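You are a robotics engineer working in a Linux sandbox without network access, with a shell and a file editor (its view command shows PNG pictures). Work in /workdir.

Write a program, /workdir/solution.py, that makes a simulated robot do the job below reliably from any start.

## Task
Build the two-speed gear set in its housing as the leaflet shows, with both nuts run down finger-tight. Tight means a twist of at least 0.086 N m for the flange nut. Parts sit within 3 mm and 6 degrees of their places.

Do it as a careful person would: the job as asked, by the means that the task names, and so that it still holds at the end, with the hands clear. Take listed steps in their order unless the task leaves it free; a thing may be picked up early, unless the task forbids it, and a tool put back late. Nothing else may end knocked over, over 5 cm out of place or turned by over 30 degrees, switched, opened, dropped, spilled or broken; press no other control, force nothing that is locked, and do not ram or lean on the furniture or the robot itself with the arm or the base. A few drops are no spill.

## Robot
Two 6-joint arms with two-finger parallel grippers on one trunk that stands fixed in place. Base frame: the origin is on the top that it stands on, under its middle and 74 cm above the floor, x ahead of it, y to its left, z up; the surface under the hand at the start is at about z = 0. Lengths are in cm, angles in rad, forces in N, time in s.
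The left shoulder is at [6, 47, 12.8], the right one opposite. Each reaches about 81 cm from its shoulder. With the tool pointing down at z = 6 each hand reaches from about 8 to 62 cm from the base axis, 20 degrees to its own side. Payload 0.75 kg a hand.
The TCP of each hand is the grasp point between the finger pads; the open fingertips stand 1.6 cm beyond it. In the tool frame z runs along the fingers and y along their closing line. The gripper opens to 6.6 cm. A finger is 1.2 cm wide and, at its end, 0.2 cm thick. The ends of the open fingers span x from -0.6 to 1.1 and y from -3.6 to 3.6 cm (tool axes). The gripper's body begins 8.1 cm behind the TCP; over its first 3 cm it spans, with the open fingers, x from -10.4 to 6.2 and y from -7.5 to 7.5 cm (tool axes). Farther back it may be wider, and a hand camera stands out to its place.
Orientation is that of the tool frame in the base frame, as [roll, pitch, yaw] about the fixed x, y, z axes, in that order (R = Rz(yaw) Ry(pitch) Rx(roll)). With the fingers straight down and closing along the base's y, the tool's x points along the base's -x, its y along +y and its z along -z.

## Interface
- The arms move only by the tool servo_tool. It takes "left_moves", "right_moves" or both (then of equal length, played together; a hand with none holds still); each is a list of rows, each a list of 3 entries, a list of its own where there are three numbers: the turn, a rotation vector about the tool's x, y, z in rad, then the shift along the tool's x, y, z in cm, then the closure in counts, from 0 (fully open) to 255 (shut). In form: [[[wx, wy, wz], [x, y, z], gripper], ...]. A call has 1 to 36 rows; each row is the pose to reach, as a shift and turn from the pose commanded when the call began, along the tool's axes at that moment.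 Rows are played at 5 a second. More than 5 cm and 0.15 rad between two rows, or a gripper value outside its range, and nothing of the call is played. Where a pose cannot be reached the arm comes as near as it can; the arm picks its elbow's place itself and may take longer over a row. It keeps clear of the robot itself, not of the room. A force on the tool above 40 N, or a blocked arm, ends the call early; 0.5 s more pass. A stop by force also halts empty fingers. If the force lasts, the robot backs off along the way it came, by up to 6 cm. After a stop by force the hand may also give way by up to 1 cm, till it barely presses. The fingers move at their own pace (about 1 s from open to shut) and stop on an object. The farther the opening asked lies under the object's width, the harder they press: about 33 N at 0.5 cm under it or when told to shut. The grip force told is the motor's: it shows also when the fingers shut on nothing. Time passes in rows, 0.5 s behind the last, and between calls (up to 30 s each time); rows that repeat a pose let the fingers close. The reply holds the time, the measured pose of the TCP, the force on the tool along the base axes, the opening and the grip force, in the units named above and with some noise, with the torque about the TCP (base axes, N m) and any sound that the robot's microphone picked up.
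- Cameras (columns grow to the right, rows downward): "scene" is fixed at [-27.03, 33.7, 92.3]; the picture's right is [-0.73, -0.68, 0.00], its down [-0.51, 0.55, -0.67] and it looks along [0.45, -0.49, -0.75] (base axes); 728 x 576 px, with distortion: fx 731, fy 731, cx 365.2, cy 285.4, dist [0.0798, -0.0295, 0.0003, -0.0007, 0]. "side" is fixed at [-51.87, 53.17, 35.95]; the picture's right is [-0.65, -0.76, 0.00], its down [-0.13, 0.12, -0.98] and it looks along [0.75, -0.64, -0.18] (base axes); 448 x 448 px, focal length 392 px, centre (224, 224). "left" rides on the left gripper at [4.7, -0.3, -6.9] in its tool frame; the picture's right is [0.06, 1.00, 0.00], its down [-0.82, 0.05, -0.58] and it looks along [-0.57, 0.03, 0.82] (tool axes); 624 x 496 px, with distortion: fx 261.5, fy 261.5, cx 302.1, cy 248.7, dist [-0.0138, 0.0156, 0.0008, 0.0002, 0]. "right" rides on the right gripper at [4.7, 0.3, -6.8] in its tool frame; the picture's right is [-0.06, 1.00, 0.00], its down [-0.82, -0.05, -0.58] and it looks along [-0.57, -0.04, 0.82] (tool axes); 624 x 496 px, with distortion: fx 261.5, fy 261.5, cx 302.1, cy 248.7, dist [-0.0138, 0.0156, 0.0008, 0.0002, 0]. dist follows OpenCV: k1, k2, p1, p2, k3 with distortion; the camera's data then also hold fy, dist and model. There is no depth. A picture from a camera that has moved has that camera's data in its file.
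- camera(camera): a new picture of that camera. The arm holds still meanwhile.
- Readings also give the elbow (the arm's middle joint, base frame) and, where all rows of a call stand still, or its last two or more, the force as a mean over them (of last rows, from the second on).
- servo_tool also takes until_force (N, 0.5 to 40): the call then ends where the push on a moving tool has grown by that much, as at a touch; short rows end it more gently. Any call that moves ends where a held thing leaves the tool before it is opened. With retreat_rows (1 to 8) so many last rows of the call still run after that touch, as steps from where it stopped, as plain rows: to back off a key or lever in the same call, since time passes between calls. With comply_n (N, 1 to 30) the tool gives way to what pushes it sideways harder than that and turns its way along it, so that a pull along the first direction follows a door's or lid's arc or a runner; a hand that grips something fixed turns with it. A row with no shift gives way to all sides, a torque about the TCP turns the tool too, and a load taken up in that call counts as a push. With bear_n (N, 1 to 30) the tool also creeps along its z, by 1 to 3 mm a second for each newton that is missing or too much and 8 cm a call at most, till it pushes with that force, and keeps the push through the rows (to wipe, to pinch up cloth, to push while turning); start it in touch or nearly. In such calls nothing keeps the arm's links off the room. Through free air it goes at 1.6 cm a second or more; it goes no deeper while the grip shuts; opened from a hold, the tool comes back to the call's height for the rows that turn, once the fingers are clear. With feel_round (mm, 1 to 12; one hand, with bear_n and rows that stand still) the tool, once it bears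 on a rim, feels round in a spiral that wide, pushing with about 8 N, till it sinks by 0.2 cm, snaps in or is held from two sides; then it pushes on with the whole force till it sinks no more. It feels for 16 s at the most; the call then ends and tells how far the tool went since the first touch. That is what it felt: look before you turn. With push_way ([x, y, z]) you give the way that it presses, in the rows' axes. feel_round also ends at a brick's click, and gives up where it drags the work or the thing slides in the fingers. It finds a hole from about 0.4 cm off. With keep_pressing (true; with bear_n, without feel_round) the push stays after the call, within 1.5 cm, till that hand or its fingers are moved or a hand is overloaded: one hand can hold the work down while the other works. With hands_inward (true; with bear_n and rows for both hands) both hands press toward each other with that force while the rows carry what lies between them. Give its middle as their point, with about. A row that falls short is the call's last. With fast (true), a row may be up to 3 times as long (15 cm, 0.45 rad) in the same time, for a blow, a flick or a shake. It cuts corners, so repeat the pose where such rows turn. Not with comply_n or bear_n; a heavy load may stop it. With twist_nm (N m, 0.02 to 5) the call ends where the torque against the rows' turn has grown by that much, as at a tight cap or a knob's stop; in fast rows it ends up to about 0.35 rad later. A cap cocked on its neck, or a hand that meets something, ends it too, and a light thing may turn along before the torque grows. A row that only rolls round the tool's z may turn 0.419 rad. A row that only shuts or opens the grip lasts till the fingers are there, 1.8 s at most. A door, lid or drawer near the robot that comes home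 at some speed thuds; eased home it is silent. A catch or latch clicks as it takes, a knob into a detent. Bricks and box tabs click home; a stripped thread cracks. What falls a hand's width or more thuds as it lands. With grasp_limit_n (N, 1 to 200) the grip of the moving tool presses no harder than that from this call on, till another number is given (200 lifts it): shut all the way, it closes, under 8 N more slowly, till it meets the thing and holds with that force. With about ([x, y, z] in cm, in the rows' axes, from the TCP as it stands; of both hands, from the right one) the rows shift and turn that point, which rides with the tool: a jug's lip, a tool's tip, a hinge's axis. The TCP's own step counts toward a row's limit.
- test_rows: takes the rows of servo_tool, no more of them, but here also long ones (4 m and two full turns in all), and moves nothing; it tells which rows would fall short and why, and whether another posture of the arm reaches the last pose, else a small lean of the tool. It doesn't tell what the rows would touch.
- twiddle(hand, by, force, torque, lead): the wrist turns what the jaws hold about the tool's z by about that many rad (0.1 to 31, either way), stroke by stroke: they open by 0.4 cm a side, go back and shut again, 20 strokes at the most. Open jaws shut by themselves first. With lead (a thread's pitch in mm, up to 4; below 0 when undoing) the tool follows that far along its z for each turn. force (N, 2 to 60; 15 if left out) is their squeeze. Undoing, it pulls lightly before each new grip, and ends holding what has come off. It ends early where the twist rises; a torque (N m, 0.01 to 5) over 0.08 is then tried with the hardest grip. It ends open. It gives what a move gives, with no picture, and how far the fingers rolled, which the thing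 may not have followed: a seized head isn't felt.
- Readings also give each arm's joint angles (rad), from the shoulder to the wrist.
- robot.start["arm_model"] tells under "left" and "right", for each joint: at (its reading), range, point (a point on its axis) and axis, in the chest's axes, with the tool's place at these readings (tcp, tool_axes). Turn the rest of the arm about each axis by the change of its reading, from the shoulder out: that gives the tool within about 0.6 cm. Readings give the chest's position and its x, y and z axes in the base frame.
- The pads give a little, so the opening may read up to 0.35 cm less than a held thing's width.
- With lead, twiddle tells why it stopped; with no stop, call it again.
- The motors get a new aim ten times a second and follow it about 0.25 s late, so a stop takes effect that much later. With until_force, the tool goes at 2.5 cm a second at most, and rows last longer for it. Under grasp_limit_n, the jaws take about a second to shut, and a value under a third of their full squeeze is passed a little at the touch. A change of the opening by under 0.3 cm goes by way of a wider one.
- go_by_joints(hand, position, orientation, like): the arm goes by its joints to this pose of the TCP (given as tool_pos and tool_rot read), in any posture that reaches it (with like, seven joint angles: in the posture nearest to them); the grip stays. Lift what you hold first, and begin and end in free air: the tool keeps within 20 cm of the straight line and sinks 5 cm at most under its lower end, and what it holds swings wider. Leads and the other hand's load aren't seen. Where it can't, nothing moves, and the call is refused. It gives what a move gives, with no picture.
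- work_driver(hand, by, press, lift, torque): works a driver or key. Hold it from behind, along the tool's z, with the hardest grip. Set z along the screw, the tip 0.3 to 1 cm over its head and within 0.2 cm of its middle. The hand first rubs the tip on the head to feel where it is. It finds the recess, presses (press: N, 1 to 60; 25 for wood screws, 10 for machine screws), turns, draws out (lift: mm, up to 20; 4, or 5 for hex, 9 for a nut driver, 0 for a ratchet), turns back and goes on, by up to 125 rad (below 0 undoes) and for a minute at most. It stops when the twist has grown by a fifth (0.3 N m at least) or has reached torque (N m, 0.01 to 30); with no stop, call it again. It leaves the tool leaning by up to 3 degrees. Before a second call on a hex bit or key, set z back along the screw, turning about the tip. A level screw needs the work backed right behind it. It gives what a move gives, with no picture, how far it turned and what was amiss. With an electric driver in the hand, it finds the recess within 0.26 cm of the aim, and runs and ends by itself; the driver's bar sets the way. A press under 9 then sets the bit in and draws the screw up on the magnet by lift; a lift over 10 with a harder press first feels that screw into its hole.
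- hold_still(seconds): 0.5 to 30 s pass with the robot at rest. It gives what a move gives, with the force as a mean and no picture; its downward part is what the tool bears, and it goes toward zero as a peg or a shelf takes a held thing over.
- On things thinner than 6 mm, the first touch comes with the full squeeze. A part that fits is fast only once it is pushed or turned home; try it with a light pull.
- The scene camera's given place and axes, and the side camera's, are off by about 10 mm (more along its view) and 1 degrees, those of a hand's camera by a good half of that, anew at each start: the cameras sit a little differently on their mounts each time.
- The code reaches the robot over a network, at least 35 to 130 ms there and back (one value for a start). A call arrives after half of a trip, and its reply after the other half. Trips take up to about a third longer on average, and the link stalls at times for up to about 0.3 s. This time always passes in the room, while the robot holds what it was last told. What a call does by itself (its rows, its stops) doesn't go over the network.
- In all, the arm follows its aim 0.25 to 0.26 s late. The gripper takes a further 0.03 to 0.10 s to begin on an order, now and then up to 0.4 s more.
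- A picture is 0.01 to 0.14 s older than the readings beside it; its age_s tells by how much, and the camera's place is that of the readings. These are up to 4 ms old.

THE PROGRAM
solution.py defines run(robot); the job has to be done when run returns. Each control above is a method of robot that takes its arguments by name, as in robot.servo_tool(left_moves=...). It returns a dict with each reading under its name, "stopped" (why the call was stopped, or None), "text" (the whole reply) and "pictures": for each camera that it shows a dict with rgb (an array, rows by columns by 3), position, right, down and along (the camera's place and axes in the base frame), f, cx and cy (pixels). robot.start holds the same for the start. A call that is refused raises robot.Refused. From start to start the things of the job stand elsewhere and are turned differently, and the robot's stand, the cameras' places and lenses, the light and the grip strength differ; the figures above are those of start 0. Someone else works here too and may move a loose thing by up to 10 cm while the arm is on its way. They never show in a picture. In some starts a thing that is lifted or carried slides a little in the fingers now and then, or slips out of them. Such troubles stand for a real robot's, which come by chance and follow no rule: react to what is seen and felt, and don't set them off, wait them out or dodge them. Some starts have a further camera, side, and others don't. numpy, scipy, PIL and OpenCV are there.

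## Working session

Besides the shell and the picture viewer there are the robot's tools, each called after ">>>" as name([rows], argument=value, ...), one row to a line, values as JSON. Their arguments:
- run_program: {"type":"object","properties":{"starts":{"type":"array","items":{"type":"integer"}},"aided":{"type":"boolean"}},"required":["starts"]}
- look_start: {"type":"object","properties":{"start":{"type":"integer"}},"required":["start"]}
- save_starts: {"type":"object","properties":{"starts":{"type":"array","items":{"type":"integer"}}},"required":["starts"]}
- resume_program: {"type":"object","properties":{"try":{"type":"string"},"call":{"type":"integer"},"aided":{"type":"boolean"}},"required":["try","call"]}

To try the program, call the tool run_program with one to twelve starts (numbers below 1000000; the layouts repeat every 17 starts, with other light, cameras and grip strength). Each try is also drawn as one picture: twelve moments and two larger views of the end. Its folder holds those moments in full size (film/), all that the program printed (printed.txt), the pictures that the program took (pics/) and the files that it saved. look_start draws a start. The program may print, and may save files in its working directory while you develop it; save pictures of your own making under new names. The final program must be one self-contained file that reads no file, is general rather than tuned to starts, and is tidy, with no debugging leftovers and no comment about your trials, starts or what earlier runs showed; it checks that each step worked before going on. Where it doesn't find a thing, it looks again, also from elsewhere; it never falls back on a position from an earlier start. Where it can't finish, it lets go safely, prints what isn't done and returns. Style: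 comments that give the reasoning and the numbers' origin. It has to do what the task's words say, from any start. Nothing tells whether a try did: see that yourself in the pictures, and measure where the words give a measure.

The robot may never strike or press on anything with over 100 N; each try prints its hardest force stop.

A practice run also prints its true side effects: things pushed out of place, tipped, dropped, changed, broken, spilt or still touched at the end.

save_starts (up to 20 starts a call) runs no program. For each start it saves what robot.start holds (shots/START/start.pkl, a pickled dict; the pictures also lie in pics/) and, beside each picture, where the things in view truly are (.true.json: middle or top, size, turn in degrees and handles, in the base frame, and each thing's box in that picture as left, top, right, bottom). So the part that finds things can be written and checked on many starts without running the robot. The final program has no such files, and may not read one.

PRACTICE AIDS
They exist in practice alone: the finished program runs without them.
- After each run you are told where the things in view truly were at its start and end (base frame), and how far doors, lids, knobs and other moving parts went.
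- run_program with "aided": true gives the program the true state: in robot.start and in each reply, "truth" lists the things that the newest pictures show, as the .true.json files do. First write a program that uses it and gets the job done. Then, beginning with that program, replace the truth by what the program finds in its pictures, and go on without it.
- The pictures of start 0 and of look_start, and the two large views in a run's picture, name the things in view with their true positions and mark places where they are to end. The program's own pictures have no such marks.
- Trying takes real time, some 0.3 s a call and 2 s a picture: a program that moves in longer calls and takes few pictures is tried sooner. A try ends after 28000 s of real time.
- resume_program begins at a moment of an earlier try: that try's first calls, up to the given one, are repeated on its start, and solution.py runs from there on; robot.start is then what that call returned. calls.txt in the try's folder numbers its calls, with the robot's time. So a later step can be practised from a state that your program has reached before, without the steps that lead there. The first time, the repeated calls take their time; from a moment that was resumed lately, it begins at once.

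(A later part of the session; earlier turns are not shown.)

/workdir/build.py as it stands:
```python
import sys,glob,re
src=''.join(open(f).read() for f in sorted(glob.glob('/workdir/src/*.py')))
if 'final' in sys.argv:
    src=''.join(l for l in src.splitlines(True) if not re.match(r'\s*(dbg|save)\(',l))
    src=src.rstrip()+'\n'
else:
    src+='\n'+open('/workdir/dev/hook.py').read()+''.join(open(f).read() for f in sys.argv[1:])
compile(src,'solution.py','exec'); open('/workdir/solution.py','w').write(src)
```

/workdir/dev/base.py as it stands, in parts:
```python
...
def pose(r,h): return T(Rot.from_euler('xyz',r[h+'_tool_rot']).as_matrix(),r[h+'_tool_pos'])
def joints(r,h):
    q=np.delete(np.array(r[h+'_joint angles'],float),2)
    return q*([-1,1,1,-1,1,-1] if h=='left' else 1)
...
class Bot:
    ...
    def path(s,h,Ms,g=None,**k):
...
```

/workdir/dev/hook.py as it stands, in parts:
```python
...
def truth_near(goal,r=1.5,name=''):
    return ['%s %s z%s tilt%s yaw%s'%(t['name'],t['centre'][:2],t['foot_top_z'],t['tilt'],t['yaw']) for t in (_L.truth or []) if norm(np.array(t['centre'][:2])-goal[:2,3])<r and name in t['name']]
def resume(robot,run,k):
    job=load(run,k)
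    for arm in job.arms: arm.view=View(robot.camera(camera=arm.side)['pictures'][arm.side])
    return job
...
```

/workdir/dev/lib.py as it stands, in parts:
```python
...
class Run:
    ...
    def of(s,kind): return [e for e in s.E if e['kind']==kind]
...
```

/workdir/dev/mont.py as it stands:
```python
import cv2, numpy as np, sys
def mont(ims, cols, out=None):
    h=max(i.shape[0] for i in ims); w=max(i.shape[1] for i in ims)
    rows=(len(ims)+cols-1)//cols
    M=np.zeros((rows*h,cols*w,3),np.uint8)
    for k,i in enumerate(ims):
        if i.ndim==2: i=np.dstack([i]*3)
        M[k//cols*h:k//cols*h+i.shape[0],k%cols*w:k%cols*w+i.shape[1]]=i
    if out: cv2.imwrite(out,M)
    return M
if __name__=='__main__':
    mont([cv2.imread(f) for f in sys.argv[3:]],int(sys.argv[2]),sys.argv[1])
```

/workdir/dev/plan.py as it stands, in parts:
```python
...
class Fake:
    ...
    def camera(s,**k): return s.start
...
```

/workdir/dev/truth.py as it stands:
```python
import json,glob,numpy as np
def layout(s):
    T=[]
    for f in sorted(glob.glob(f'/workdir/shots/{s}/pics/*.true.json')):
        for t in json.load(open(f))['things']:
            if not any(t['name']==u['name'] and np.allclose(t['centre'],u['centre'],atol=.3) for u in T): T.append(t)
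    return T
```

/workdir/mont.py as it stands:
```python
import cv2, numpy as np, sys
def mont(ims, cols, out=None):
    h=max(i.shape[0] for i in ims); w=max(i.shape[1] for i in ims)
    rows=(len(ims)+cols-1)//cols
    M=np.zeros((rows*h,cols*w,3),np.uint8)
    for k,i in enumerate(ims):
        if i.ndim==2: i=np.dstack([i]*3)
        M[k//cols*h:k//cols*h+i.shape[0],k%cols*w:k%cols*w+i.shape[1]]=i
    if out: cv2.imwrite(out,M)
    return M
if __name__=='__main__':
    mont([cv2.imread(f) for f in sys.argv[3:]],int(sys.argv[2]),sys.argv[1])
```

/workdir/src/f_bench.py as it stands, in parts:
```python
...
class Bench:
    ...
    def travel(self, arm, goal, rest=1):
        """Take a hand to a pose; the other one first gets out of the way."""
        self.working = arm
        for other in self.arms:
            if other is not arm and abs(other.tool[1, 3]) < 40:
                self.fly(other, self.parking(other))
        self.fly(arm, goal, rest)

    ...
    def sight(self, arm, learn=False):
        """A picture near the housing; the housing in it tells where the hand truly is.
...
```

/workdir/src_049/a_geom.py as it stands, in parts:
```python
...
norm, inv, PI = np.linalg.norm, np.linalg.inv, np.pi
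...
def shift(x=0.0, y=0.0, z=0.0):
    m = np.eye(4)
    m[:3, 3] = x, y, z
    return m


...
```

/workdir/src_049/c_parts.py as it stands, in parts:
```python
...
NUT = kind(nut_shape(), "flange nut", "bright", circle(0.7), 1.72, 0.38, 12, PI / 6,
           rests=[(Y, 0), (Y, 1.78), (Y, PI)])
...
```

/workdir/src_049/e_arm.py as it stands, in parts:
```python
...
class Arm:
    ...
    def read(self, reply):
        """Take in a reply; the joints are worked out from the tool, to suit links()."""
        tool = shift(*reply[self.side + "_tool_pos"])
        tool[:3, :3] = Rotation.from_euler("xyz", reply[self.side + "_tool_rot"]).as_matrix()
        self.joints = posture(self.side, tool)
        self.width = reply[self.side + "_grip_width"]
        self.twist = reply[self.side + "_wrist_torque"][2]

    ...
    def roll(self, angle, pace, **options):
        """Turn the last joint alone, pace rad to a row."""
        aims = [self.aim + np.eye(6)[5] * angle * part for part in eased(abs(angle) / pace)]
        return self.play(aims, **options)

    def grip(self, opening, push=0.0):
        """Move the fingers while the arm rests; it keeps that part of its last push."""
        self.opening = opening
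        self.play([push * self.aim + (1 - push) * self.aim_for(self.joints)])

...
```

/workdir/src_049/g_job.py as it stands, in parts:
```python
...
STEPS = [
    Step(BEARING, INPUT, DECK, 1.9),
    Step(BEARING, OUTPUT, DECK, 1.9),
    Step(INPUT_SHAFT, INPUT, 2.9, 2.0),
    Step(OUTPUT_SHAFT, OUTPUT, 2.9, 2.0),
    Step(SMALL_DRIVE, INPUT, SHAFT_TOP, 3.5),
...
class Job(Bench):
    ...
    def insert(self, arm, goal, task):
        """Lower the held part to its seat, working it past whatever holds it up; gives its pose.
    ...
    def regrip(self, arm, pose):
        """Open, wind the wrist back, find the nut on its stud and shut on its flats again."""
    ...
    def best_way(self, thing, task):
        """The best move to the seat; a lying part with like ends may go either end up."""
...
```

>>> run_program(starts=[163,164,165,166,167,168,169,170,171,172,173,174], aided=true)

```text
start 163: the program ran to its end; ended at 868 s after 518 calls; force stops 0; side effects: none; picture: runs/050_start163/film.png
truly, at the start (base frame, cm): ball bearing middle [45.9, 34.3, 0.5], turned 166.0 degrees; ball bearing middle [46.2, 18.4, 0.5], turned -14.0 degrees; ball bearing middle [14.5, 23.0, 0.5], turned 92.0 degrees; ball bearing middle [13.6, 12.8, 0.5], turned -59.0 degrees; input shaft middle [41.0, 27.5, 5.0], turned -25.0 degrees; output shaft middle [41.0, 22.5, 5.0], turned -12.0 degrees; small drive gear middle [46.2, 9.5, 0.7], turned 36.0 degrees; large driven gear middle [33.4, -34.6, 0.7], turned -42.0 degrees; large drive gear middle [29.3, -19.5, 0.7], turned -86.0 degrees; small driven gear middle [28.5, 30.0, 0.7], turned 121.0 degrees; spacer sleeve middle [19.4, -33.8, 1.0], turned 2.0 degrees; grooved shift collar middle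 [14.4, -17.4, 1.0], turned 83.0 degrees; shift fork middle [52.6, -23.2, 1.2], turned 86.0 degrees; shift rail middle [41.0, 17.5, 3.8], turned 92.0 degrees; bearing plate middle [42.2, -19.0, 0.5], turned 74.0 degrees; flange nut middle [41.5, 0.1, 0.5], turned 112.0 degrees
truly, at the end (base frame, cm): ball bearing middle [31.0, 2.1, 9.5], turned 62.0 degrees; ball bearing middle [31.0, -2.1, 9.5], turned -94.0 degrees; ball bearing middle [31.0, -2.0, 2.4], turned 65.0 degrees; ball bearing middle [31.0, 2.1, 2.4], turned 94.0 degrees; input shaft middle [31.0, 2.1, 6.1], turned -16.0 degrees; output shaft middle [31.0, -2.0, 6.1], turned -71.0 degrees; small drive gear middle [31.0, 2.1, 4.2], turned 46.0 degrees; large driven gear middle [31.0, -2.0, 4.2], turned -10.0 degrees; large drive gear middle [31.0, 2.1, 7.6], turned -16.0 degrees; small driven gear middle [31.0, -2.1, 7.6], turned 52.0 degrees; spacer sleeve middle [31.0, 2.1, 5.9], turned 2.0 degrees; grooved shift collar middle [31.0, -2.0, 5.9], turned 84.0 degrees; shift fork middle [29.2, -3.8, 6.7], turned -134.0 degrees; shift rail middle [27.6, -5.5, 6.8], turned 105.0 degrees; bearing plate middle [29.9, 0.0, 9.0], turned -90.0 degrees; flange nut middle [31.0, 7.8, 10.0], turned -140.0 degrees
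calls 518 sim 868.4 real 1290 cpu 80

start 164: the program ran to its end; ended at 915 s after 530 calls; force stops 0; side effects: none; picture: runs/050_start164/film.png
truly, at the start (base frame, cm): ball bearing middle [29.4, 23.8, 0.5], turned -164.0 degrees; ball bearing middle [19.6, 22.0, 0.5], turned -163.0 degrees; ball bearing middle [12.7, 6.1, 0.5], turned -67.0 degrees; ball bearing middle [41.9, 0.0, 0.5], turned -100.0 degrees; input shaft middle [41.0, 27.5, 5.0], turned -25.0 degrees; output shaft middle [41.0, 22.5, 5.0], turned -12.0 degrees; small drive gear middle [49.0, 19.5, 0.7], turned -120.0 degrees; large driven gear middle [22.4, -20.2, 0.7], turned -176.0 degrees; large drive gear middle [32.8, -23.9, 0.7], turned -52.0 degrees; small driven gear middle [50.6, 4.8, 0.7], turned 58.0 degrees; spacer sleeve middle [20.7, 12.1, 1.0], turned -59.0 degrees; grooved shift collar middle [43.1, -7.5, 1.0], turned -113.0 degrees; shift fork middle [23.6, -33.6, 1.2], turned -23.0 degrees; shift rail middle [41.0, 17.5, 3.8], turned 92.0 degrees; bearing plate middle [43.2, -26.4, 0.5], turned -92.0 degrees; flange nut middle [19.9, 7.0, 0.5], turned -170.0 degrees
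truly, at the end (base frame, cm): ball bearing middle [31.0, -2.1, 2.4], turned 152.0 degrees; ball bearing middle [31.0, 2.1, 2.4], turned -14.0 degrees; ball bearing middle [31.0, 2.1, 9.5], turned -50.0 degrees; ball bearing middle [31.0, -2.1, 9.5], turned -146.0 degrees; input shaft middle [31.0, 2.1, 6.1], turned -29.0 degrees; output shaft middle [31.0, -2.0, 6.1], turned -72.0 degrees; small drive gear middle [31.0, 2.1, 4.2], turned -150.0 degrees; large driven gear middle [31.0, -2.0, 4.2], turned -120.0 degrees; large drive gear middle [31.0, 2.1, 7.6], turned 30.0 degrees; small driven gear middle [31.0, -2.1, 7.6], turned 44.0 degrees; spacer sleeve middle [31.0, 2.0, 5.9], turned -119.0 degrees; grooved shift collar middle [31.0, -2.0, 5.9], turned -67.0 degrees; shift fork middle [29.2, -3.8, 6.7], turned -134.0 degrees; shift rail middle [27.6, -5.5, 6.8], turned 101.0 degrees; bearing plate middle [29.9, 0.0, 9.0], turned -90.0 degrees; flange nut middle [31.0, -7.8, 10.0], turned -19.0 degrees
calls 530 sim 915.1 real 1369 cpu 85

start 165: the program ran to its end; ended at 825 s after 509 calls; force stops 0; side effects: none; picture: runs/050_start165/film.png
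truly, at the start (base frame, cm): ball bearing middle [28.1, 24.2, 0.5], turned 76.0 degrees; ball bearing middle [19.8, 5.0, 0.5], turned -55.0 degrees; ball bearing middle [30.6, 40.1, 0.5], turned 118.0 degrees; ball bearing middle [22.2, 35.9, 0.5], turned -162.0 degrees; input shaft middle [41.0, 27.5, 5.0], turned -25.0 degrees; output shaft middle [41.0, 22.5, 5.0], turned -12.0 degrees; small drive gear middle [16.8, -6.9, 0.7], turned -10.0 degrees; large driven gear middle [3.5, -13.1, 0.7], turned -35.0 degrees; large drive gear middle [18.7, -34.4, 0.7], turned -175.0 degrees; small driven gear middle [42.2, -3.7, 0.7], turned 154.0 degrees; spacer sleeve middle [23.2, -14.9, 1.0], turned -115.0 degrees; grooved shift collar middle [36.3, -21.0, 1.0], turned -96.0 degrees; shift fork middle [35.6, -38.0, 1.2], turned 108.0 degrees; shift rail middle [41.0, 17.5, 3.8], turned 92.0 degrees; bearing plate middle [58.0, -32.2, 0.5], turned -152.0 degrees; flange nut middle [40.7, 8.5, 0.5], turned -37.0 degrees
truly, at the end (base frame, cm): ball bearing middle [31.0, 2.1, 9.5], turned 61.0 degrees; ball bearing middle [31.0, 2.1, 2.4], turned -145.0 degrees; ball bearing middle [31.0, -2.1, 2.4], turned 3.0 degrees; ball bearing middle [31.0, -2.1, 9.5], turned 152.0 degrees; input shaft middle [31.0, 2.1, 6.1], turned -16.0 degrees; output shaft middle [31.0, -2.0, 6.1], turned -73.0 degrees; small drive gear middle [31.0, 2.1, 4.2], turned -16.0 degrees; large driven gear middle [31.0, -2.0, 4.2], turned -29.0 degrees; large drive gear middle [31.0, 2.1, 7.6], turned -136.0 degrees; small driven gear middle [31.0, -2.0, 7.6], turned -127.0 degrees; spacer sleeve middle [31.0, 2.1, 5.9], turned -130.0 degrees; grooved shift collar middle [31.0, -2.0, 5.9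], turned -67.0 degrees; shift fork middle [29.2, -3.8, 6.7], turned -134.0 degrees; bearing plate middle [29.9, 0.0, 9.0], turned -90.0 degrees; flange nut middle [31.0, -7.8, 10.0], turned 39.0 degrees; flange nut middle [31.0, 7.8, 10.0], turned 102.0 degrees
calls 509 sim 824.5 real 1290 cpu 85

start 166: the program ran to its end; ended at 848 s after 512 calls; force stops 0; side effects: none; picture: runs/050_start166/film.png
truly, at the start (base frame, cm): ball bearing middle [47.7, 8.7, 0.5], turned -51.0 degrees; ball bearing middle [32.9, 46.5, 0.5], turned 144.0 degrees; ball bearing middle [19.4, 15.4, 0.5], turned -162.0 degrees; ball bearing middle [21.2, 22.8, 0.5], turned -36.0 degrees; input shaft middle [41.0, 32.5, 5.0], turned -25.0 degrees; output shaft middle [41.0, 27.5, 5.0], turned -12.0 degrees; small drive gear middle [29.3, 37.7, 0.7], turned -34.0 degrees; large driven gear middle [21.1, -2.0, 0.7], turned 99.0 degrees; large drive gear middle [29.0, -17.1, 0.7], turned 80.0 degrees; small driven gear middle [10.8, 15.3, 0.7], turned 133.0 degrees; spacer sleeve middle [41.8, 14.3, 1.0], turned 37.0 degrees; grooved shift collar middle [9.6, -21.3, 1.0], turned -19.0 degrees; shift fork middle [16.2, -22.7, 1.2], turned 101.0 degrees; shift rail middle [41.0, 22.5, 3.8], turned 92.0 degrees; bearing plate middle [42.0, -29.7, 0.5], turned -175.0 degrees; flange nut middle [44.8, -5.0, 0.5], turned -27.0 degrees
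truly, at the end (base frame, cm): ball bearing middle [31.0, 2.9, 9.5], turned 39.0 degrees; ball bearing middle [31.0, 7.1, 2.4], turned -128.0 degrees; ball bearing middle [31.0, 7.1, 9.5], turned -177.0 degrees; ball bearing middle [31.0, 3.0, 2.4], turned -52.0 degrees; input shaft middle [31.0, 7.1, 6.1], turned -30.0 degrees; output shaft middle [31.0, 2.9, 6.1], turned -75.0 degrees; small drive gear middle [31.0, 7.1, 4.2], turned -90.0 degrees; large driven gear middle [31.0, 2.9, 4.2], turned 179.0 degrees; large drive gear middle [31.0, 7.1, 7.6], turned 151.0 degrees; small driven gear middle [31.0, 2.9, 7.6], turned 134.0 degrees; spacer sleeve middle [31.0, 7.0, 5.9], turned -22.0 degrees; grooved shift collar middle [31.0, 3.0, 5.9], turned 27.0 degrees; shift fork middle [29.2, 1.2, 6.7], turned -135.0 degrees; shift rail middle [27.6, -0.5, 6.8], turned 92.0 degrees; bearing plate middle [29.9, 5.0, 9.0], turned -90.0 degrees; flange nut middle [31.0, -2.8, 10.0], turned 97.0 degrees
calls 512 sim 847.7 real 1253 cpu 88

start 167: the program ran to its end; ended at 864 s after 522 calls; force stops 0; side effects: none; picture: runs/050_start167/film.png
truly, at the start (base frame, cm): ball bearing middle [41.9, 29.7, 0.5], turned 125.0 degrees; ball bearing middle [47.6, 23.5, 0.5], turned 155.0 degrees; ball bearing middle [6.8, 11.5, 0.5], turned -169.0 degrees; ball bearing middle [23.7, 22.5, 0.5], turned 164.0 degrees; input shaft middle [41.0, 17.5, 5.0], turned -25.0 degrees; output shaft middle [41.0, 12.5, 5.0], turned -12.0 degrees; small drive gear middle [19.6, 4.2, 0.7], turned -109.0 degrees; large driven gear middle [16.2, -29.0, 0.7], turned -53.0 degrees; large drive gear middle [21.1, -4.0, 0.7], turned 47.0 degrees; small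 driven gear middle [11.2, 20.6, 0.7], turned -121.0 degrees; spacer sleeve middle [44.3, -16.4, 1.0], turned 118.0 degrees; grooved shift collar middle [28.6, -41.3, 1.0], turned -12.0 degrees; shift fork middle [45.5, -25.8, 1.2], turned -27.0 degrees; shift rail middle [41.0, 7.5, 3.8], turned 92.0 degrees; bearing plate middle [57.0, -40.2, 0.5], turned 5.0 degrees; flange nut middle [34.6, 9.6, 0.5], turned -89.0 degrees
truly, at the end (base frame, cm): ball bearing middle [31.0, -12.1, 2.4], turned 127.0 degrees; ball bearing middle [31.0, -12.1, 9.5], turned 155.0 degrees; ball bearing middle [31.0, -7.9, 9.5], turned -97.0 degrees; ball bearing middle [31.0, -7.9, 2.4], turned -48.0 degrees; input shaft middle [31.0, -7.9, 6.1], turned -30.0 degrees; output shaft middle [31.0, -12.1, 6.1], turned 31.0 degrees; small drive gear middle [31.0, -7.9, 4.2], turned -151.0 degrees; large driven gear middle [31.0, -12.1, 4.2], turned -39.0 degrees; large drive gear middle [31.0, -7.9, 7.6], turned -30.0 degrees; spacer sleeve middle [31.0, -7.9, 5.9], turned 149.0 degrees; shift fork middle [29.3, -13.8, 6.7], turned -135.0 degrees; shift rail middle [27.6, -15.5, 6.8], turned 77.0 degrees; bearing plate middle [29.8, -10.0, 9.0], turned -90.0 degrees; flange nut middle [31.0, -2.2, 10.0], turned -23.0 degrees; flange nut middle [31.0, -17.8, 10.0], turned 91.0 degrees; small shim box middle [63.5, 32.0, 2.4], turned -91.0 degrees
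calls 522 sim 864.2 real 1335 cpu 94

start 168: the program ran to its end; ended at 829 s after 510 calls; force stops 0; side effects: none; picture: runs/050_start168/film.png
truly, at the start (base frame, cm): ball bearing middle [26.3, 17.7, 0.5], turned -66.0 degrees; ball bearing middle [25.7, 41.5, 0.5], turned 41.0 degrees; ball bearing middle [49.3, 14.7, 0.5], turned -120.0 degrees; ball bearing middle [21.4, 31.6, 0.5], turned -40.0 degrees; input shaft middle [41.0, 27.5, 5.0], turned -25.0 degrees; output shaft middle [41.0, 22.5, 5.0], turned -12.0 degrees; small drive gear middle [28.7, 31.0, 0.7], turned 87.0 degrees; large driven gear middle [12.4, -18.8, 0.7], turned 32.0 degrees; large drive gear middle [21.6, -20.2, 0.7], turned 57.0 degrees; small driven gear middle [6.3, 14.3, 0.7], turned 126.0 degrees; spacer sleeve middle [15.1, -5.5, 1.0], turned -38.0 degrees; grooved shift collar middle [47.9, -4.2, 1.0], turned -163.0 degrees; shift fork middle [24.0, -30.2, 1.2], turned -77.0 degrees; shift rail middle [41.0, 17.5, 3.8], turned 92.0 degrees; bearing plate middle [41.8, -19.4, 0.5], turned 10.0 degrees; flange nut middle [50.4, 21.8, 0.5], turned 91.0 degrees
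truly, at the end (base frame, cm): ball bearing middle [31.0, 2.1, 9.5], turned -7.0 degrees; ball bearing middle [31.0, 2.1, 2.4], turned 161.0 degrees; ball bearing middle [31.0, -2.1, 9.5], turned -135.0 degrees; ball bearing middle [31.0, -2.1, 2.4], turned -130.0 degrees; input shaft middle [31.0, 2.1, 6.1], turned -30.0 degrees; output shaft middle [31.0, -2.1, 6.1], turned -72.0 degrees; small drive gear middle [31.0, 2.1, 4.2], turned 30.0 degrees; large driven gear middle [31.0, -2.1, 4.2], turned 100.0 degrees; large drive gear middle [31.0, 2.1, 7.6], turned 91.0 degrees; small driven gear middle [31.0, -2.1, 7.6], turned 134.0 degrees; spacer sleeve middle [31.0, 2.1, 5.9], turned -23.0 degrees; grooved shift collar middle [31.0, -2.1, 5.9], turned -132.0 degrees; shift fork middle [29.2, -3.8, 6.7], turned -134.0 degrees; shift rail middle [27.6, -5.5, 6.8], turned 105.0 degrees; bearing plate middle [29.9, 0.0, 9.0], turned -90.0 degrees; flange nut middle [31.0, -7.8, 10.0], turned -77.0 degrees
calls 510 sim 829.1 real 1228 cpu 85

start 169: the program ran to its end; ended at 819 s after 505 calls; force stops 0; side effects: none; picture: runs/050_start169/film.png
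truly, at the start (base frame, cm): ball bearing middle [29.2, 33.0, 0.5], turned 121.0 degrees; ball bearing middle [19.5, 0.4, 0.5], turned -11.0 degrees; ball bearing middle [18.3, 31.8, 0.5], turned -62.0 degrees; ball bearing middle [7.9, 7.7, 0.5], turned -69.0 degrees; input shaft middle [41.0, 27.5, 5.0], turned -25.0 degrees; output shaft middle [41.0, 22.5, 5.0], turned -12.0 degrees; small drive gear middle [23.2, 21.8, 0.7], turned 67.0 degrees; large driven gear middle [35.1, -41.1, 0.7], turned 54.0 degrees; large drive gear middle [19.6, -29.0, 0.7], turned -109.0 degrees; small driven gear middle [48.2, 9.1, 0.7], turned -90.0 degrees; spacer sleeve middle [44.3, 3.6, 1.0], turned -30.0 degrees; grooved shift collar middle [57.3, -27.5, 1.0], turned 107.0 degrees; shift fork middle [28.8, -27.7, 1.2], turned 21.0 degrees; shift rail middle [41.0, 17.5, 3.8], turned 92.0 degrees; bearing plate middle [44.6, -18.6, 0.5], turned -73.0 degrees; flange nut middle [20.4, 12.7, 0.5], turned 12.0 degrees
truly, at the end (base frame, cm): ball bearing middle [31.0, 2.1, 9.5], turned 90.0 degrees; ball bearing middle [31.0, 2.1, 2.4], turned 75.0 degrees; ball bearing middle [31.0, -2.1, 2.4], turned -153.0 degrees; ball bearing middle [31.0, -2.1, 9.5], turned -53.0 degrees; input shaft middle [31.0, 2.1, 6.1], turned -30.0 degrees; output shaft middle [31.0, -2.0, 6.1], turned -73.0 degrees; small drive gear middle [31.0, 2.1, 4.2], turned -31.0 degrees; large driven gear middle [31.0, -2.0, 4.2], turned 120.0 degrees; large drive gear middle [31.0, 2.1, 7.6], turned -90.0 degrees; small driven gear middle [31.0, -2.0, 7.6], turned -15.0 degrees; spacer sleeve middle [31.1, 2.1, 5.9], turned -105.0 degrees; grooved shift collar middle [31.0, -2.0, 5.9], turned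 -118.0 degrees; shift fork middle [29.2, -3.8, 6.7], turned -134.0 degrees; shift rail middle [27.6, -5.5, 6.8], turned 98.0 degrees; bearing plate middle [29.9, 0.0, 9.0], turned -90.0 degrees; flange nut middle [31.0, -7.8, 10.0], turned 99.0 degrees
calls 505 sim 818.7 real 1244 cpu 81

start 170: the program ran to its end; ended at 842 s after 508 calls; force stops 0; side effects: none; picture: runs/050_start170/film.png
truly, at the start (base frame, cm): ball bearing middle [33.7, 12.5, 0.5], turned 6.0 degrees; ball bearing middle [39.9, -5.4, 0.5], turned 167.0 degrees; ball bearing middle [46.2, -4.6, 0.5], turned -174.0 degrees; ball bearing middle [14.3, -2.3, 0.5], turned 70.0 degrees; input shaft middle [41.0, 17.5, 5.0], turned -25.0 degrees; output shaft middle [41.0, 12.5, 5.0], turned -12.0 degrees; small drive gear middle [46.6, 27.0, 0.7], turned -127.0 degrees; large driven gear middle [16.5, -15.4, 0.7], turned -79.0 degrees; large drive gear middle [19.9, -40.3, 0.7], turned 95.0 degrees; small driven gear middle [46.3, 7.4, 0.7], turned -62.0 degrees; spacer sleeve middle [33.0, -42.8, 1.0], turned 106.0 degrees; grooved shift collar middle [46.2, -16.4, 1.0], turned -137.0 degrees; shift fork middle [6.8, -18.4, 1.2], turned -87.0 degrees; shift rail middle [41.0, 7.5, 3.8], turned 92.0 degrees; bearing plate middle [42.7, -39.6, 0.5], turned -90.0 degrees; flange nut middle [21.3, -27.6, 0.5], turned 98.0 degrees
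truly, at the end (base frame, cm): ball bearing middle [31.0, -12.1, 9.5], turned -53.0 degrees; ball bearing middle [31.0, -12.1, 2.4], turned -135.0 degrees; ball bearing middle [31.0, -7.9, 9.5], turned -174.0 degrees; ball bearing middle [31.0, -7.9, 2.4], turned 83.0 degrees; input shaft middle [31.0, -7.9, 6.1], turned -28.0 degrees; output shaft middle [31.0, -12.0, 6.1], turned 32.0 degrees; small drive gear middle [31.0, -7.9, 4.2], turned 90.0 degrees; large driven gear middle [31.0, -12.1, 4.2], turned -40.0 degrees; large drive gear middle [31.0, -7.9, 7.6], turned 151.0 degrees; small driven gear middle [31.0, -12.1, 7.6], turned 11.0 degrees; grooved shift collar middle [31.0, -12.0, 5.9], turned -123.0 degrees; shift fork middle [29.2, -13.8, 6.7], turned -135.0 degrees; shift rail middle [27.6, -15.4, 6.8], turned 78.0 degrees; bearing plate middle [29.9, -10.0, 9.0], turned -90.0 degrees; flange nut middle [31.0, -2.2, 10.0], turned -79.0 degrees; flange nut middle [31.0, -17.8, 10.0], turned -145.0 degrees
calls 508 sim 841.5 real 1245 cpu 86

start 171: the program ran to its end; ended at 787 s after 486 calls; force stops 0; side effects: none; picture: runs/050_start171/film.png
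truly, at the start (base frame, cm): ball bearing middle [26.2, 33.5, 0.5], turned -130.0 degrees; ball bearing middle [35.1, 45.0, 0.5], turned 134.0 degrees; ball bearing middle [41.6, 28.2, 0.5], turned -51.0 degrees; ball bearing middle [6.3, 31.0, 0.5], turned 90.0 degrees; input shaft middle [36.0, 32.5, 5.0], turned -25.0 degrees; output shaft middle [36.0, 27.5, 5.0], turned -12.0 degrees; small drive gear middle [17.1, 27.2, 0.7], turned -16.0 degrees; large driven gear middle [15.7, -10.1, 0.7], turned -92.0 degrees; large drive gear middle [20.5, -29.0, 0.7], turned 56.0 degrees; small driven gear middle [35.7, 12.4, 0.7], turned -69.0 degrees; spacer sleeve middle [30.3, -23.6, 1.0], turned 48.0 degrees; grooved shift collar middle [36.9, -27.2, 1.0], turned -109.0 degrees; shift fork middle [44.0, -35.0, 1.2], turned 81.0 degrees; shift rail middle [36.0, 22.5, 3.8], turned 92.0 degrees; bearing plate middle [36.3, -6.8, 0.5], turned -103.0 degrees; flange nut middle [42.6, 15.9, 0.5], turned -120.0 degrees
truly, at the end (base frame, cm): ball bearing middle [26.0, 2.9, 2.4], turned 169.0 degrees; ball bearing middle [26.0, 7.1, 2.4], turned -153.0 degrees; ball bearing middle [26.0, 7.1, 9.5], turned -142.0 degrees; ball bearing middle [26.0, 2.9, 9.5], turned 149.0 degrees; input shaft middle [26.0, 7.0, 6.1], turned -30.0 degrees; output shaft middle [26.0, 2.9, 6.1], turned -72.0 degrees; small drive gear middle [26.0, 7.0, 4.2], turned -30.0 degrees; large driven gear middle [26.0, 2.9, 4.2], turned -80.0 degrees; large drive gear middle [26.0, 7.1, 7.6], turned 90.0 degrees; small driven gear middle [26.0, 3.0, 7.6], turned -135.0 degrees; spacer sleeve middle [26.0, 7.0, 5.9], turned 137.0 degrees; grooved shift collar middle [26.0, 3.0, 5.9], turned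 -34.0 degrees; shift fork middle [24.2, 1.2, 6.7], turned -134.0 degrees; shift rail middle [22.6, -0.5, 6.8], turned 101.0 degrees; bearing plate middle [24.9, 5.0, 9.0], turned -90.0 degrees; flange nut middle [26.0, -2.8, 10.0], turned 94.0 degrees
calls 486 sim 787.4 real 1192 cpu 77

start 172: the program ran to its end; ended at 1046 s after 546 calls; force stops 0; side effects: none; picture: runs/050_start172/film.png
truly, at the start (base frame, cm): ball bearing middle [26.3, 11.6, 0.5], turned -144.0 degrees; ball bearing middle [10.0, 9.4, 0.5], turned -179.0 degrees; ball bearing middle [18.8, 17.1, 0.5], turned -72.0 degrees; ball bearing middle [8.6, 18.0, 0.5], turned 25.0 degrees; input shaft middle [36.0, 17.5, 5.0], turned -25.0 degrees; output shaft middle [36.0, 12.5, 5.0], turned -12.0 degrees; small drive gear middle [41.8, 0.1, 0.7], turned -90.0 degrees; large driven gear middle [29.7, -37.8, 0.7], turned -175.0 degrees; large drive gear middle [13.0, -16.2, 0.7], turned 32.0 degrees; small driven gear middle [25.6, 25.8, 0.7], turned 34.0 degrees; spacer sleeve middle [37.7, -13.2, 1.0], turned 169.0 degrees; grooved shift collar middle [7.5, -30.9, 1.0], turned 95.0 degrees; shift fork middle [28.2, -45.1, 1.2], turned -4.0 degrees; shift rail middle [36.0, 7.5, 3.8], turned 92.0 degrees; bearing plate middle [40.3, -31.4, 0.5], turned -88.0 degrees; flange nut middle [15.3, 3.0, 0.5], turned -70.0 degrees
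truly, at the end (base frame, cm): ball bearing middle [26.0, -12.1, 2.4], turned -152.0 degrees; ball bearing middle [26.0, -12.1, 9.5], turned -136.0 degrees; ball bearing middle [26.0, -7.9, 2.4], turned 49.0 degrees; ball bearing middle [26.0, -7.9, 9.5], turned 40.0 degrees; input shaft middle [26.0, -7.9, 6.1], turned -15.0 degrees; output shaft middle [26.0, -12.1, 6.1], turned -42.0 degrees; small drive gear middle [26.0, -7.9, 4.2], turned -75.0 degrees; large driven gear middle [26.0, -12.0, 4.2], turned 170.0 degrees; large drive gear middle [26.0, -7.9, 7.6], turned -15.0 degrees; small driven gear middle [26.0, -12.0, 7.6], turned 173.0 degrees; spacer sleeve middle [26.0, -7.9, 5.9], turned -176.0 degrees; grooved shift collar middle [26.0, -12.0, 5.9], turned 125.0 degrees; shift fork middle [24.2, -13.8, 6.7], turned -134.0 degrees; shift rail middle [22.6, -15.5, 6.8], turned 50.0 degrees; bearing plate middle [24.9, -10.0, 9.0], turned -90.0 degrees; flange nut middle [26.0, -2.2, 10.0], turned 109.0 degrees
calls 546 sim 1046.4 real 1596 cpu 216

start 173: the program ran to its end; ended at 825 s after 486 calls; force stops 0; side effects: none; picture: runs/050_start173/film.png
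truly, at the start (base frame, cm): ball bearing middle [30.1, 36.6, 0.5], turned -79.0 degrees; ball bearing middle [28.6, 25.6, 0.5], turned 47.0 degrees; ball bearing middle [40.5, 41.9, 0.5], turned 123.0 degrees; ball bearing middle [5.0, 27.2, 0.5], turned 72.0 degrees; input shaft middle [36.0, 32.5, 5.0], turned -25.0 degrees; output shaft middle [36.0, 27.5, 5.0], turned -12.0 degrees; small drive gear middle [43.8, 17.0, 0.7], turned 161.0 degrees; large driven gear middle [11.7, -7.4, 0.7], turned -37.0 degrees; large drive gear middle [25.9, -18.1, 0.7], turned -180.0 degrees; small driven gear middle [14.9, 16.9, 0.7], turned -127.0 degrees; spacer sleeve middle [38.1, -15.0, 1.0], turned 44.0 degrees; grooved shift collar middle [33.0, -13.9, 1.0], turned -1.0 degrees; shift fork middle [17.6, -26.4, 1.2], turned -4.0 degrees; shift rail middle [36.0, 22.5, 3.8], turned 92.0 degrees; bearing plate middle [49.3, -27.0, 0.5], turned 5.0 degrees; flange nut middle [15.0, 11.0, 0.5], turned -53.0 degrees
truly, at the end (base frame, cm): ball bearing middle [26.0, 7.0, 9.5], turned -110.0 degrees; ball bearing middle [26.0, 2.9, 9.5], turned -28.0 degrees; ball bearing middle [26.0, 7.0, 2.4], turned -123.0 degrees; input shaft middle [26.0, 7.0, 6.1], turned -31.0 degrees; output shaft middle [26.0, 2.9, 6.1], turned -79.0 degrees; small drive gear middle [26.0, 7.0, 4.2], turned 150.0 degrees; large driven gear middle [26.0, 2.9, 4.2], turned -21.0 degrees; large drive gear middle [26.0, 7.0, 7.6], turned -150.0 degrees; small driven gear middle [26.0, 2.9, 7.6], turned -45.0 degrees; spacer sleeve middle [26.1, 7.0, 5.9], turned 150.0 degrees; grooved shift collar middle [26.0, 3.0, 5.9], turned 0.0 degrees; shift fork middle [24.2, 1.1, 6.7], turned -134.0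 degrees; shift rail middle [22.6, -0.5, 6.8], turned 92.0 degrees; bearing plate middle [24.9, 5.0, 9.0], turned -90.0 degrees; flange nut middle [26.0, 12.8, 10.0], turned 164.0 degrees; flange nut middle [26.0, -2.8, 10.0], turned 44.0 degrees
calls 486 sim 824.9 real 1226 cpu 80

start 174: the program ran to its end; ended at 811 s after 483 calls; force stops 0; side effects: none; picture: runs/050_start174/film.png
truly, at the start (base frame, cm): ball bearing middle [15.4, 31.8, 0.5], turned 53.0 degrees; ball bearing middle [25.3, 24.0, 0.5], turned 163.0 degrees; ball bearing middle [25.6, 35.7, 0.5], turned -33.0 degrees; ball bearing middle [46.0, 14.6, 0.5], turned 14.0 degrees; input shaft middle [41.0, 32.5, 5.0], turned -25.0 degrees; output shaft middle [41.0, 27.5, 5.0], turned -12.0 degrees; small drive gear middle [42.2, -5.9, 0.7], turned 115.0 degrees; large driven gear middle [20.6, -16.4, 0.7], turned 7.0 degrees; large drive gear middle [42.9, -35.1, 0.7], turned 30.0 degrees; small driven gear middle [13.2, 23.9, 0.7], turned -49.0 degrees; spacer sleeve middle [33.8, -34.8, 1.0], turned -54.0 degrees; grooved shift collar middle [23.6, -8.9, 1.0], turned -156.0 degrees; shift fork middle [49.8, -3.4, 1.2], turned -69.0 degrees; shift rail middle [41.0, 22.5, 3.8], turned 92.0 degrees; bearing plate middle [41.1, -19.8, 0.5], turned 72.0 degrees; flange nut middle [40.9, 15.3, 0.5], turned 118.0 degrees
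truly, at the end (base frame, cm): ball bearing middle [31.0, 2.9, 9.5], turned 69.0 degrees; ball bearing middle [31.0, 2.9, 2.4], turned 161.0 degrees; ball bearing middle [31.0, 7.1, 2.4], turned 87.0 degrees; ball bearing middle [31.0, 7.1, 9.5], turned -16.0 degrees; input shaft middle [31.0, 7.0, 6.1], turned -31.0 degrees; output shaft middle [31.0, 3.0, 6.1], turned -75.0 degrees; small drive gear middle [31.0, 7.0, 4.2], turned 89.0 degrees; large driven gear middle [31.0, 3.0, 4.2], turned 21.0 degrees; large drive gear middle [31.0, 7.0, 7.6], turned 29.0 degrees; small driven gear middle [31.0, 3.0, 7.6], turned -43.0 degrees; spacer sleeve middle [31.0, 7.0, 5.9], turned 52.0 degrees; grooved shift collar middle [31.0, 3.0, 5.9], turned -139.0 degrees; shift fork middle [29.2, 1.2, 6.7], turned -134.0 degrees; shift rail middle [27.6, -0.5, 6.8], turned 92.0 degrees; bearing plate middle [29.9, 5.0, 9.0], turned -90.0 degrees; flange nut middle [31.0, 12.8, 10.0], turned -137.0 degrees
calls 483 sim 810.9 real 1212 cpu 74
```

```bash
cd /workdir; ./sm 050 | grep -v "^#\([0-9]\|1[0-6]\)@[^!<]*$" | cut -c1-260
```

```text
== 050_start163

#12@296,486s bearing_plate/R c0.6 p0.00 h90 e.88 e.67. !!303 the bearing plate is not in the fingers; bearing_plate/R c0.8 p0.00 h-90 e.96 e.75.. H.73 H.72 H.67 H.67 S.76(-1.2,0.2,0.2|-1,-2)
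#15@367,600s <367 RELAY 101.65 1.149 0.723 left [14.  0.] 0.0 0.15> e.89 e.97. b-0.10 flange_nut/L c0.7 p0.00 h-60 e.86 e.91.. H.77 H.77 b10.48 z10.34. z10.25. z10.12. z10.04. z9.90. z9.76.. z9.56. t1.5/0.42 S.91(-0.1,0.2,-0.1|14,4)
#17@516,864s
== 050_start164

#17@528,911s
== 050_start165

#16@423,673s <423 RELAY 102.567 0.585 0.722 left [14.  0.] 0.0 0.0> e.91 e.89... b-0.02 flange_nut/R c0.7 p0.00 h60 e.82 e.87.. H.96 H.99 b10.55 s0.61 z10.37.. s0.70 z10.27.. s0.72 z10.28.... s0.65 z9.99. s0.70 z9.84. s0.70 z9.68. s0.62 z9.56. t1.4/0.31 S.89(0
#17@507,820s
== 050_start166

#11@266,440s small_driven_gear/L c0.8 p0.00 h-75 e- <269 GONE > small_driven_gear/L c0.8 p0.00 h-75 e.75 e.81.. <279 SLIP> !!279 the left arm was stopped on its way; small_driven_gear/L c0.8 p0.00 h-75 e.76 e.79. H.75(-0,-0,-2|-8,1,5) H.76 b7.38 W7.37 H.74(-0,
#17@510,844s
== 050_start167

#11@281,458s <281 RELAY 4.415 0.184 0.684 left [14.  4.] 0.0 0.0> e.83 e.77. b0.10 small_driven_gear/R c0.7 p0.00 h76 e.83 e.81. H.81 H.73 b6.89 H.79 S.84(0.5,0.5,1.3|20,27)
#16@442,723s <442 RELAY 102.575 1.274 0.716 left [14.  8.] 0.0 0.3> e.89 e.93. b2.32 b0.02 flange_nut/R c0.7 p0.00 h60 e.87 e.94.. H.90 H.93 b10.50 z10.33. z10.19. z10.09. z9.95. z9.79. z9.70.. z9.54. t1.4/0.30 S.80(0.2,-0.1,0.4|-7,-4)
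#17@520,860s
== 050_start168

#12@294,460s bearing_plate/R c0.6 p0.00 h90 e.83 e.14 !!300 the bearing plate is not between the fingers; bearing_plate/R c0.9 p0.00 h-90 e.91 bearing_plate/R c0.7 p0.00 h90 e.86 e.69. H.69 H.67 H.68 H.68 b8.63 H.72 S.73(0.4,-0.1,0.6|-3,-2)
#16@429,683s <429 RELAY 102.562 0.57 0.721 left [14.  0.] 0.0 0.0> e.85 e.86. b0.22 flange_nut/R c0.7 p0.00 h60 e.92 e.94. H.97 H.96 b10.54 z10.36. z10.20. z10.09.. s0.67 z9.96.. s0.66 z9.83. z9.69. s0.72 z9.56.. t1.4/0.30 S.92(0.0,0.1,0.2|-13,12)
#17@508,825s
== 050_start169

#16@425,677s <425 RELAY 102.591 0.361 0.722 left [14.  0.] 0.0 0.0> e.80 e.91. b0.18 flange_nut/R c0.7 p0.00 h60 e.81 e.89. H.93 H.94 b10.55 z10.38. s0.72 z10.23. s0.74 z10.13. z10.02.. z9.86. z9.69. z9.59.. t1.4/0.28 S.87(0.3,-0.0,0.5|-4,-6)
#17@503,815s
== 050_start170

#11@269,438s <269 RELAY 4.313 0.667 0.807 left [14.  4.] 0.0 0.0> e.80 e.81. b0.01 small_driven_gear/R c0.8 p0.00 h73 e.83 e.91. H.85 H.80 b6.97 H.81 S.84(0.5,-0.1,0.7|-18,-3) S.81(0.6,-0.1,0.8|-23,2) S.83(0.5,-0.4,-0.9|-10,12)
#17@506,837s
== 050_start171

#17@484,783s
== 050_start172

#1@78,158s ball_bearing/L c1.7 p0.30 h-60 e- <80 GONE > ball_bearing/R c0.8 p0.00 h60 e.94 e.98.. H.95 H.96 H.96 S.98(0.1,-0.2,0.1|3,2)
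#9@245,413s shift_rail/R c1.6 p0.30 h45 e.82 e.67. <252 SLIP> !!252 the right arm was stopped on its way; s0.00 S.00(-0.4,-0.5,1.0|-14,-19) S.78(-0.4,-0.9,-0.2|-11,-12) shift_rail/R c1.6 p0.30 h45 e.21 <258 GONE > y0.55 C0.31 y0.68 C0.39 y0.52 C0.51 shift_rail
#17@544,1042s
== 050_start173

#17@484,820s
== 050_start174

#17@481,806s
```

```bash
cd /workdir && for s in 163 168; do W=220 ./lg 050_start$s | sed -n '/STATE 12/,/gripped.*4\.[56]/p' | head -24; echo; done; cat > t4.py <<'E'
import sys,re; sys.path.insert(0,'dev')
exec(open('dev/lib.py').read())
R=Run(sys.argv[1])
for e in R.of('call'):
    if int(sys.argv[2])<=e['call']<=int(sys.argv[3]):
        T=[(t['centre'],t['yaw'],t['tilt']) for t in e['reply'].get('truth') or [] if sys.argv[4] in t['name']]
        r=e['reply']; print(e['call'],e['name'],e['stack'][-3:],r.get('right_tool_pos'),r.get('right_grip_width'),T)
E
python t4.py 050_start163 297 308 plate; python t4.py 050_start168 295 304 plate
```

```text
[296 486s] STATE 12
[296 486s] STEP bearing plate right 0.575 pitch 0.0 place 89.96
[296 486s] fly left [28.0 43.2 18.0] room 1.938 z 13.7 2
[297 490s] fly right [40.9 -19.8 10.5] room 5.0 z 17.964 2
[299 493s] examine [(0.88, 304, ([-0.01, 0.15, 0.32, 0.01, -0.01, -0. ]))]
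[301 497s] examine [(0.67, 293, ([-0.07, -0.04, -0.06, -0. , 0. , -0. ]))]
[301 497s] grasp off [-1.3 -0.6 -0.3 -2.8 -6.4 -1.7]
[302 499s] gripped 4.58 [-0.7 -0.3 0.6 -3.1 3.9 2.5]

[294 460s] STATE 12
[294 460s] STEP bearing plate right 0.602 pitch 0.0 place 90.246
[294 460s] fly left [28.0 43.2 18.0] room 1.936 z 13.7 2
[295 464s] fly right [41.3 -18.4 10.7] room 5.0 z 17.927 2
[298 469s] examine [(0.83, 314, ([ 0.01, 0.08, -0.12, -0.01, -0. , -0. ]))]
[300 474s] examine [(0.14, 308, ([-0.29, -0.12, -0.23, 0. , -0. , -0.02]))]
[300 474s] TROUBLE the bearing plate is not between the fingers ['bearing plate [39.5, -23.8] z[0.0, 1.0] tilt0 yaw10.0']
[300 474s] STEP bearing plate right 0.921 pitch 0.0 place -89.754
[300 474s] fly right [43.7 -17.9 10.6] room 3.081 z 5.7 2
[303 479s] examine [(0.91, 292, ([-3.17, -3.81, 0.03, 0. , 0.01, 0.01]))]
[303 479s] STEP bearing plate right 0.668 pitch 0.0 place 90.246
[303 479s] fly right [38.9 -22.6 10.6] room 5.0 z 10.464 2
[306 485s] examine [(0.86, 308, ([ 0.08, -0.15, -0.05, 0.01, -0.01, 0. ]))]
[308 490s] examine [(0.69, 297, ([-0.02, 0.05, 0.01, 0. , -0. , 0. ]))]
[308 490s] grasp off [-0.6 -1.5 -0.9 4.2 9.8 -5.8]
[309 491s] gripped 4.59 [-0.6 1.3 0.8 7.3 -7.6 3.5]

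297 servo_tool ['move', 'follow', 'play'] [28.25, -44.07, 17.8] 6.22 [([42.2, -19.0, 0.5], 74.0, 0)]
298 servo_tool ['move', 'follow', 'play'] [41.13, -19.83, 9.97] 6.6 [([42.2, -19.0, 0.5], 74.0, 0)]
299 camera ['approach', 'examine', 'look'] None None [([42.2, -19.0, 0.5], 74.0, 0)]
300 servo_tool ['move', 'follow', 'play'] [41.26, -18.6, 1.75] 6.19 [([42.2, -19.0, 0.5], 74.0, 0)]
301 camera ['seize', 'examine', 'look'] None None [([42.2, -19.0, 0.5], 74.0, 0)]
302 servo_tool ['seize', 'grip', 'play'] [41.22, -18.66, 1.72] 4.58 [([42.2, -18.9, 0.5], 74.0, 0)]
303 servo_tool ['move', 'follow', 'play'] [41.26, -18.75, 3.82] 2.88 [([42.1, -19.2, 0.5], 74.0, 0)]
304 servo_tool ['empty_hands', 'grip', 'play'] [41.32, -18.73, 3.94] 6.19 [([42.1, -19.2, 0.5], 74.0, 0)]
305 servo_tool ['move', 'follow', 'play'] [38.34, -21.14, 14.8] 6.58 [([42.1, -19.2, 0.5], 74.0, 0)]
306 camera ['search', 'look_over', 'look'] None None [([42.1, -19.2, 0.5], 74.0, 0)]
307 servo_tool ['move', 'follow', 'play'] [41.55, -17.63, 10.18] 6.58 [([42.1, -19.2, 0.5], 74.0, 0)]
308 camera ['approach', 'examine', 'look'] None None [([42.1, -19.2, 0.5], 74.0, 0)]
295 servo_tool ['move', 'follow', 'play'] [26.76, -43.78, 17.85] 6.2 [([41.8, -19.4, 0.5], 10.0, 0)]
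296 servo_tool ['move', 'follow', 'play'] [38.63, -22.98, 11.7] 6.6 [([41.8, -19.4, 0.5], 10.0, 0)]
297 servo_tool ['move', 'follow', 'play'] [40.65, -19.44, 10.72] 6.6 [([41.8, -19.4, 0.5], 10.0, 0)]
298 camera ['approach', 'examine', 'look'] None None [([41.8, -19.4, 0.5], 10.0, 0)]
299 servo_tool ['move', 'follow', 'play'] [41.67, -18.97, 2.65] 6.2 [([39.5, -23.8, 0.5], 10.0, 0)]
300 camera ['seize', 'examine', 'look'] None None [([39.5, -23.8, 0.5], 10.0, 0)]
301 servo_tool ['move', 'follow', 'play'] [42.83, -18.79, 10.1] 6.6 [([39.5, -23.8, 0.5], 10.0, 0)]
302 servo_tool ['move', 'follow', 'play'] [42.95, -18.67, 10.54] 6.6 [([39.5, -23.8, 0.5], 10.0, 0)]
303 camera ['approach', 'examine', 'look'] None None [([39.5, -23.8, 0.5], 10.0, 0)]
304 servo_tool ['move', 'follow', 'play'] [38.64, -22.8, 10.65] 6.6 [([39.5, -23.8, 0.5], 10.0, 0)]
```

```bash
cd /workdir && grep -l crack runs/*/dbg.txt | wc -l; grep -ho "heard: [a-z ,]*" runs/0[45]*/dbg.txt | sort | uniq -c; cat > x.py <<'E'
def dev_run(robot):
    job=resume(robot,'050_start171',17)
    for k in (16,15):
        thing=job.built.pop(k); task=STEPS[k]; job.loose.append(thing); thing.stray=True
        move=job.best_way(thing,task); arm=move.arm
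        job.travel(arm,shift(z=4)@thing.pose@move.grasp); arm.opening=NUT.width+1.6
        job.sight(arm); arm.move(thing.pose@move.grasp,pace=1.5,rest=1)
        arm.held=thing; pose=job.regrip(arm,thing.pose)
        arm.held=None; arm.grip(NUT.width+1); arm.roll(2*PI/3,.3); arm.grip(0)
        def tell(what):
            robot.camera(camera=arm.side); print(k,what,'wrist %.3f twist %.2f'%(arm.joints[5],arm.twist),truth_near(pose,2,'nut'))
        tell('gripped')
        for i in range(9):
            arm.roll(.012,.03); tell('on')
            if arm.twist>.3: break
        for i in range(14): arm.roll(-.025,.03); tell('back')
        arm.grip(NUT.width+1.6); arm.move(shift(z=4)@arm.tool)
E
python build.py x.py
```

```text
0
     16 heard: thud
```

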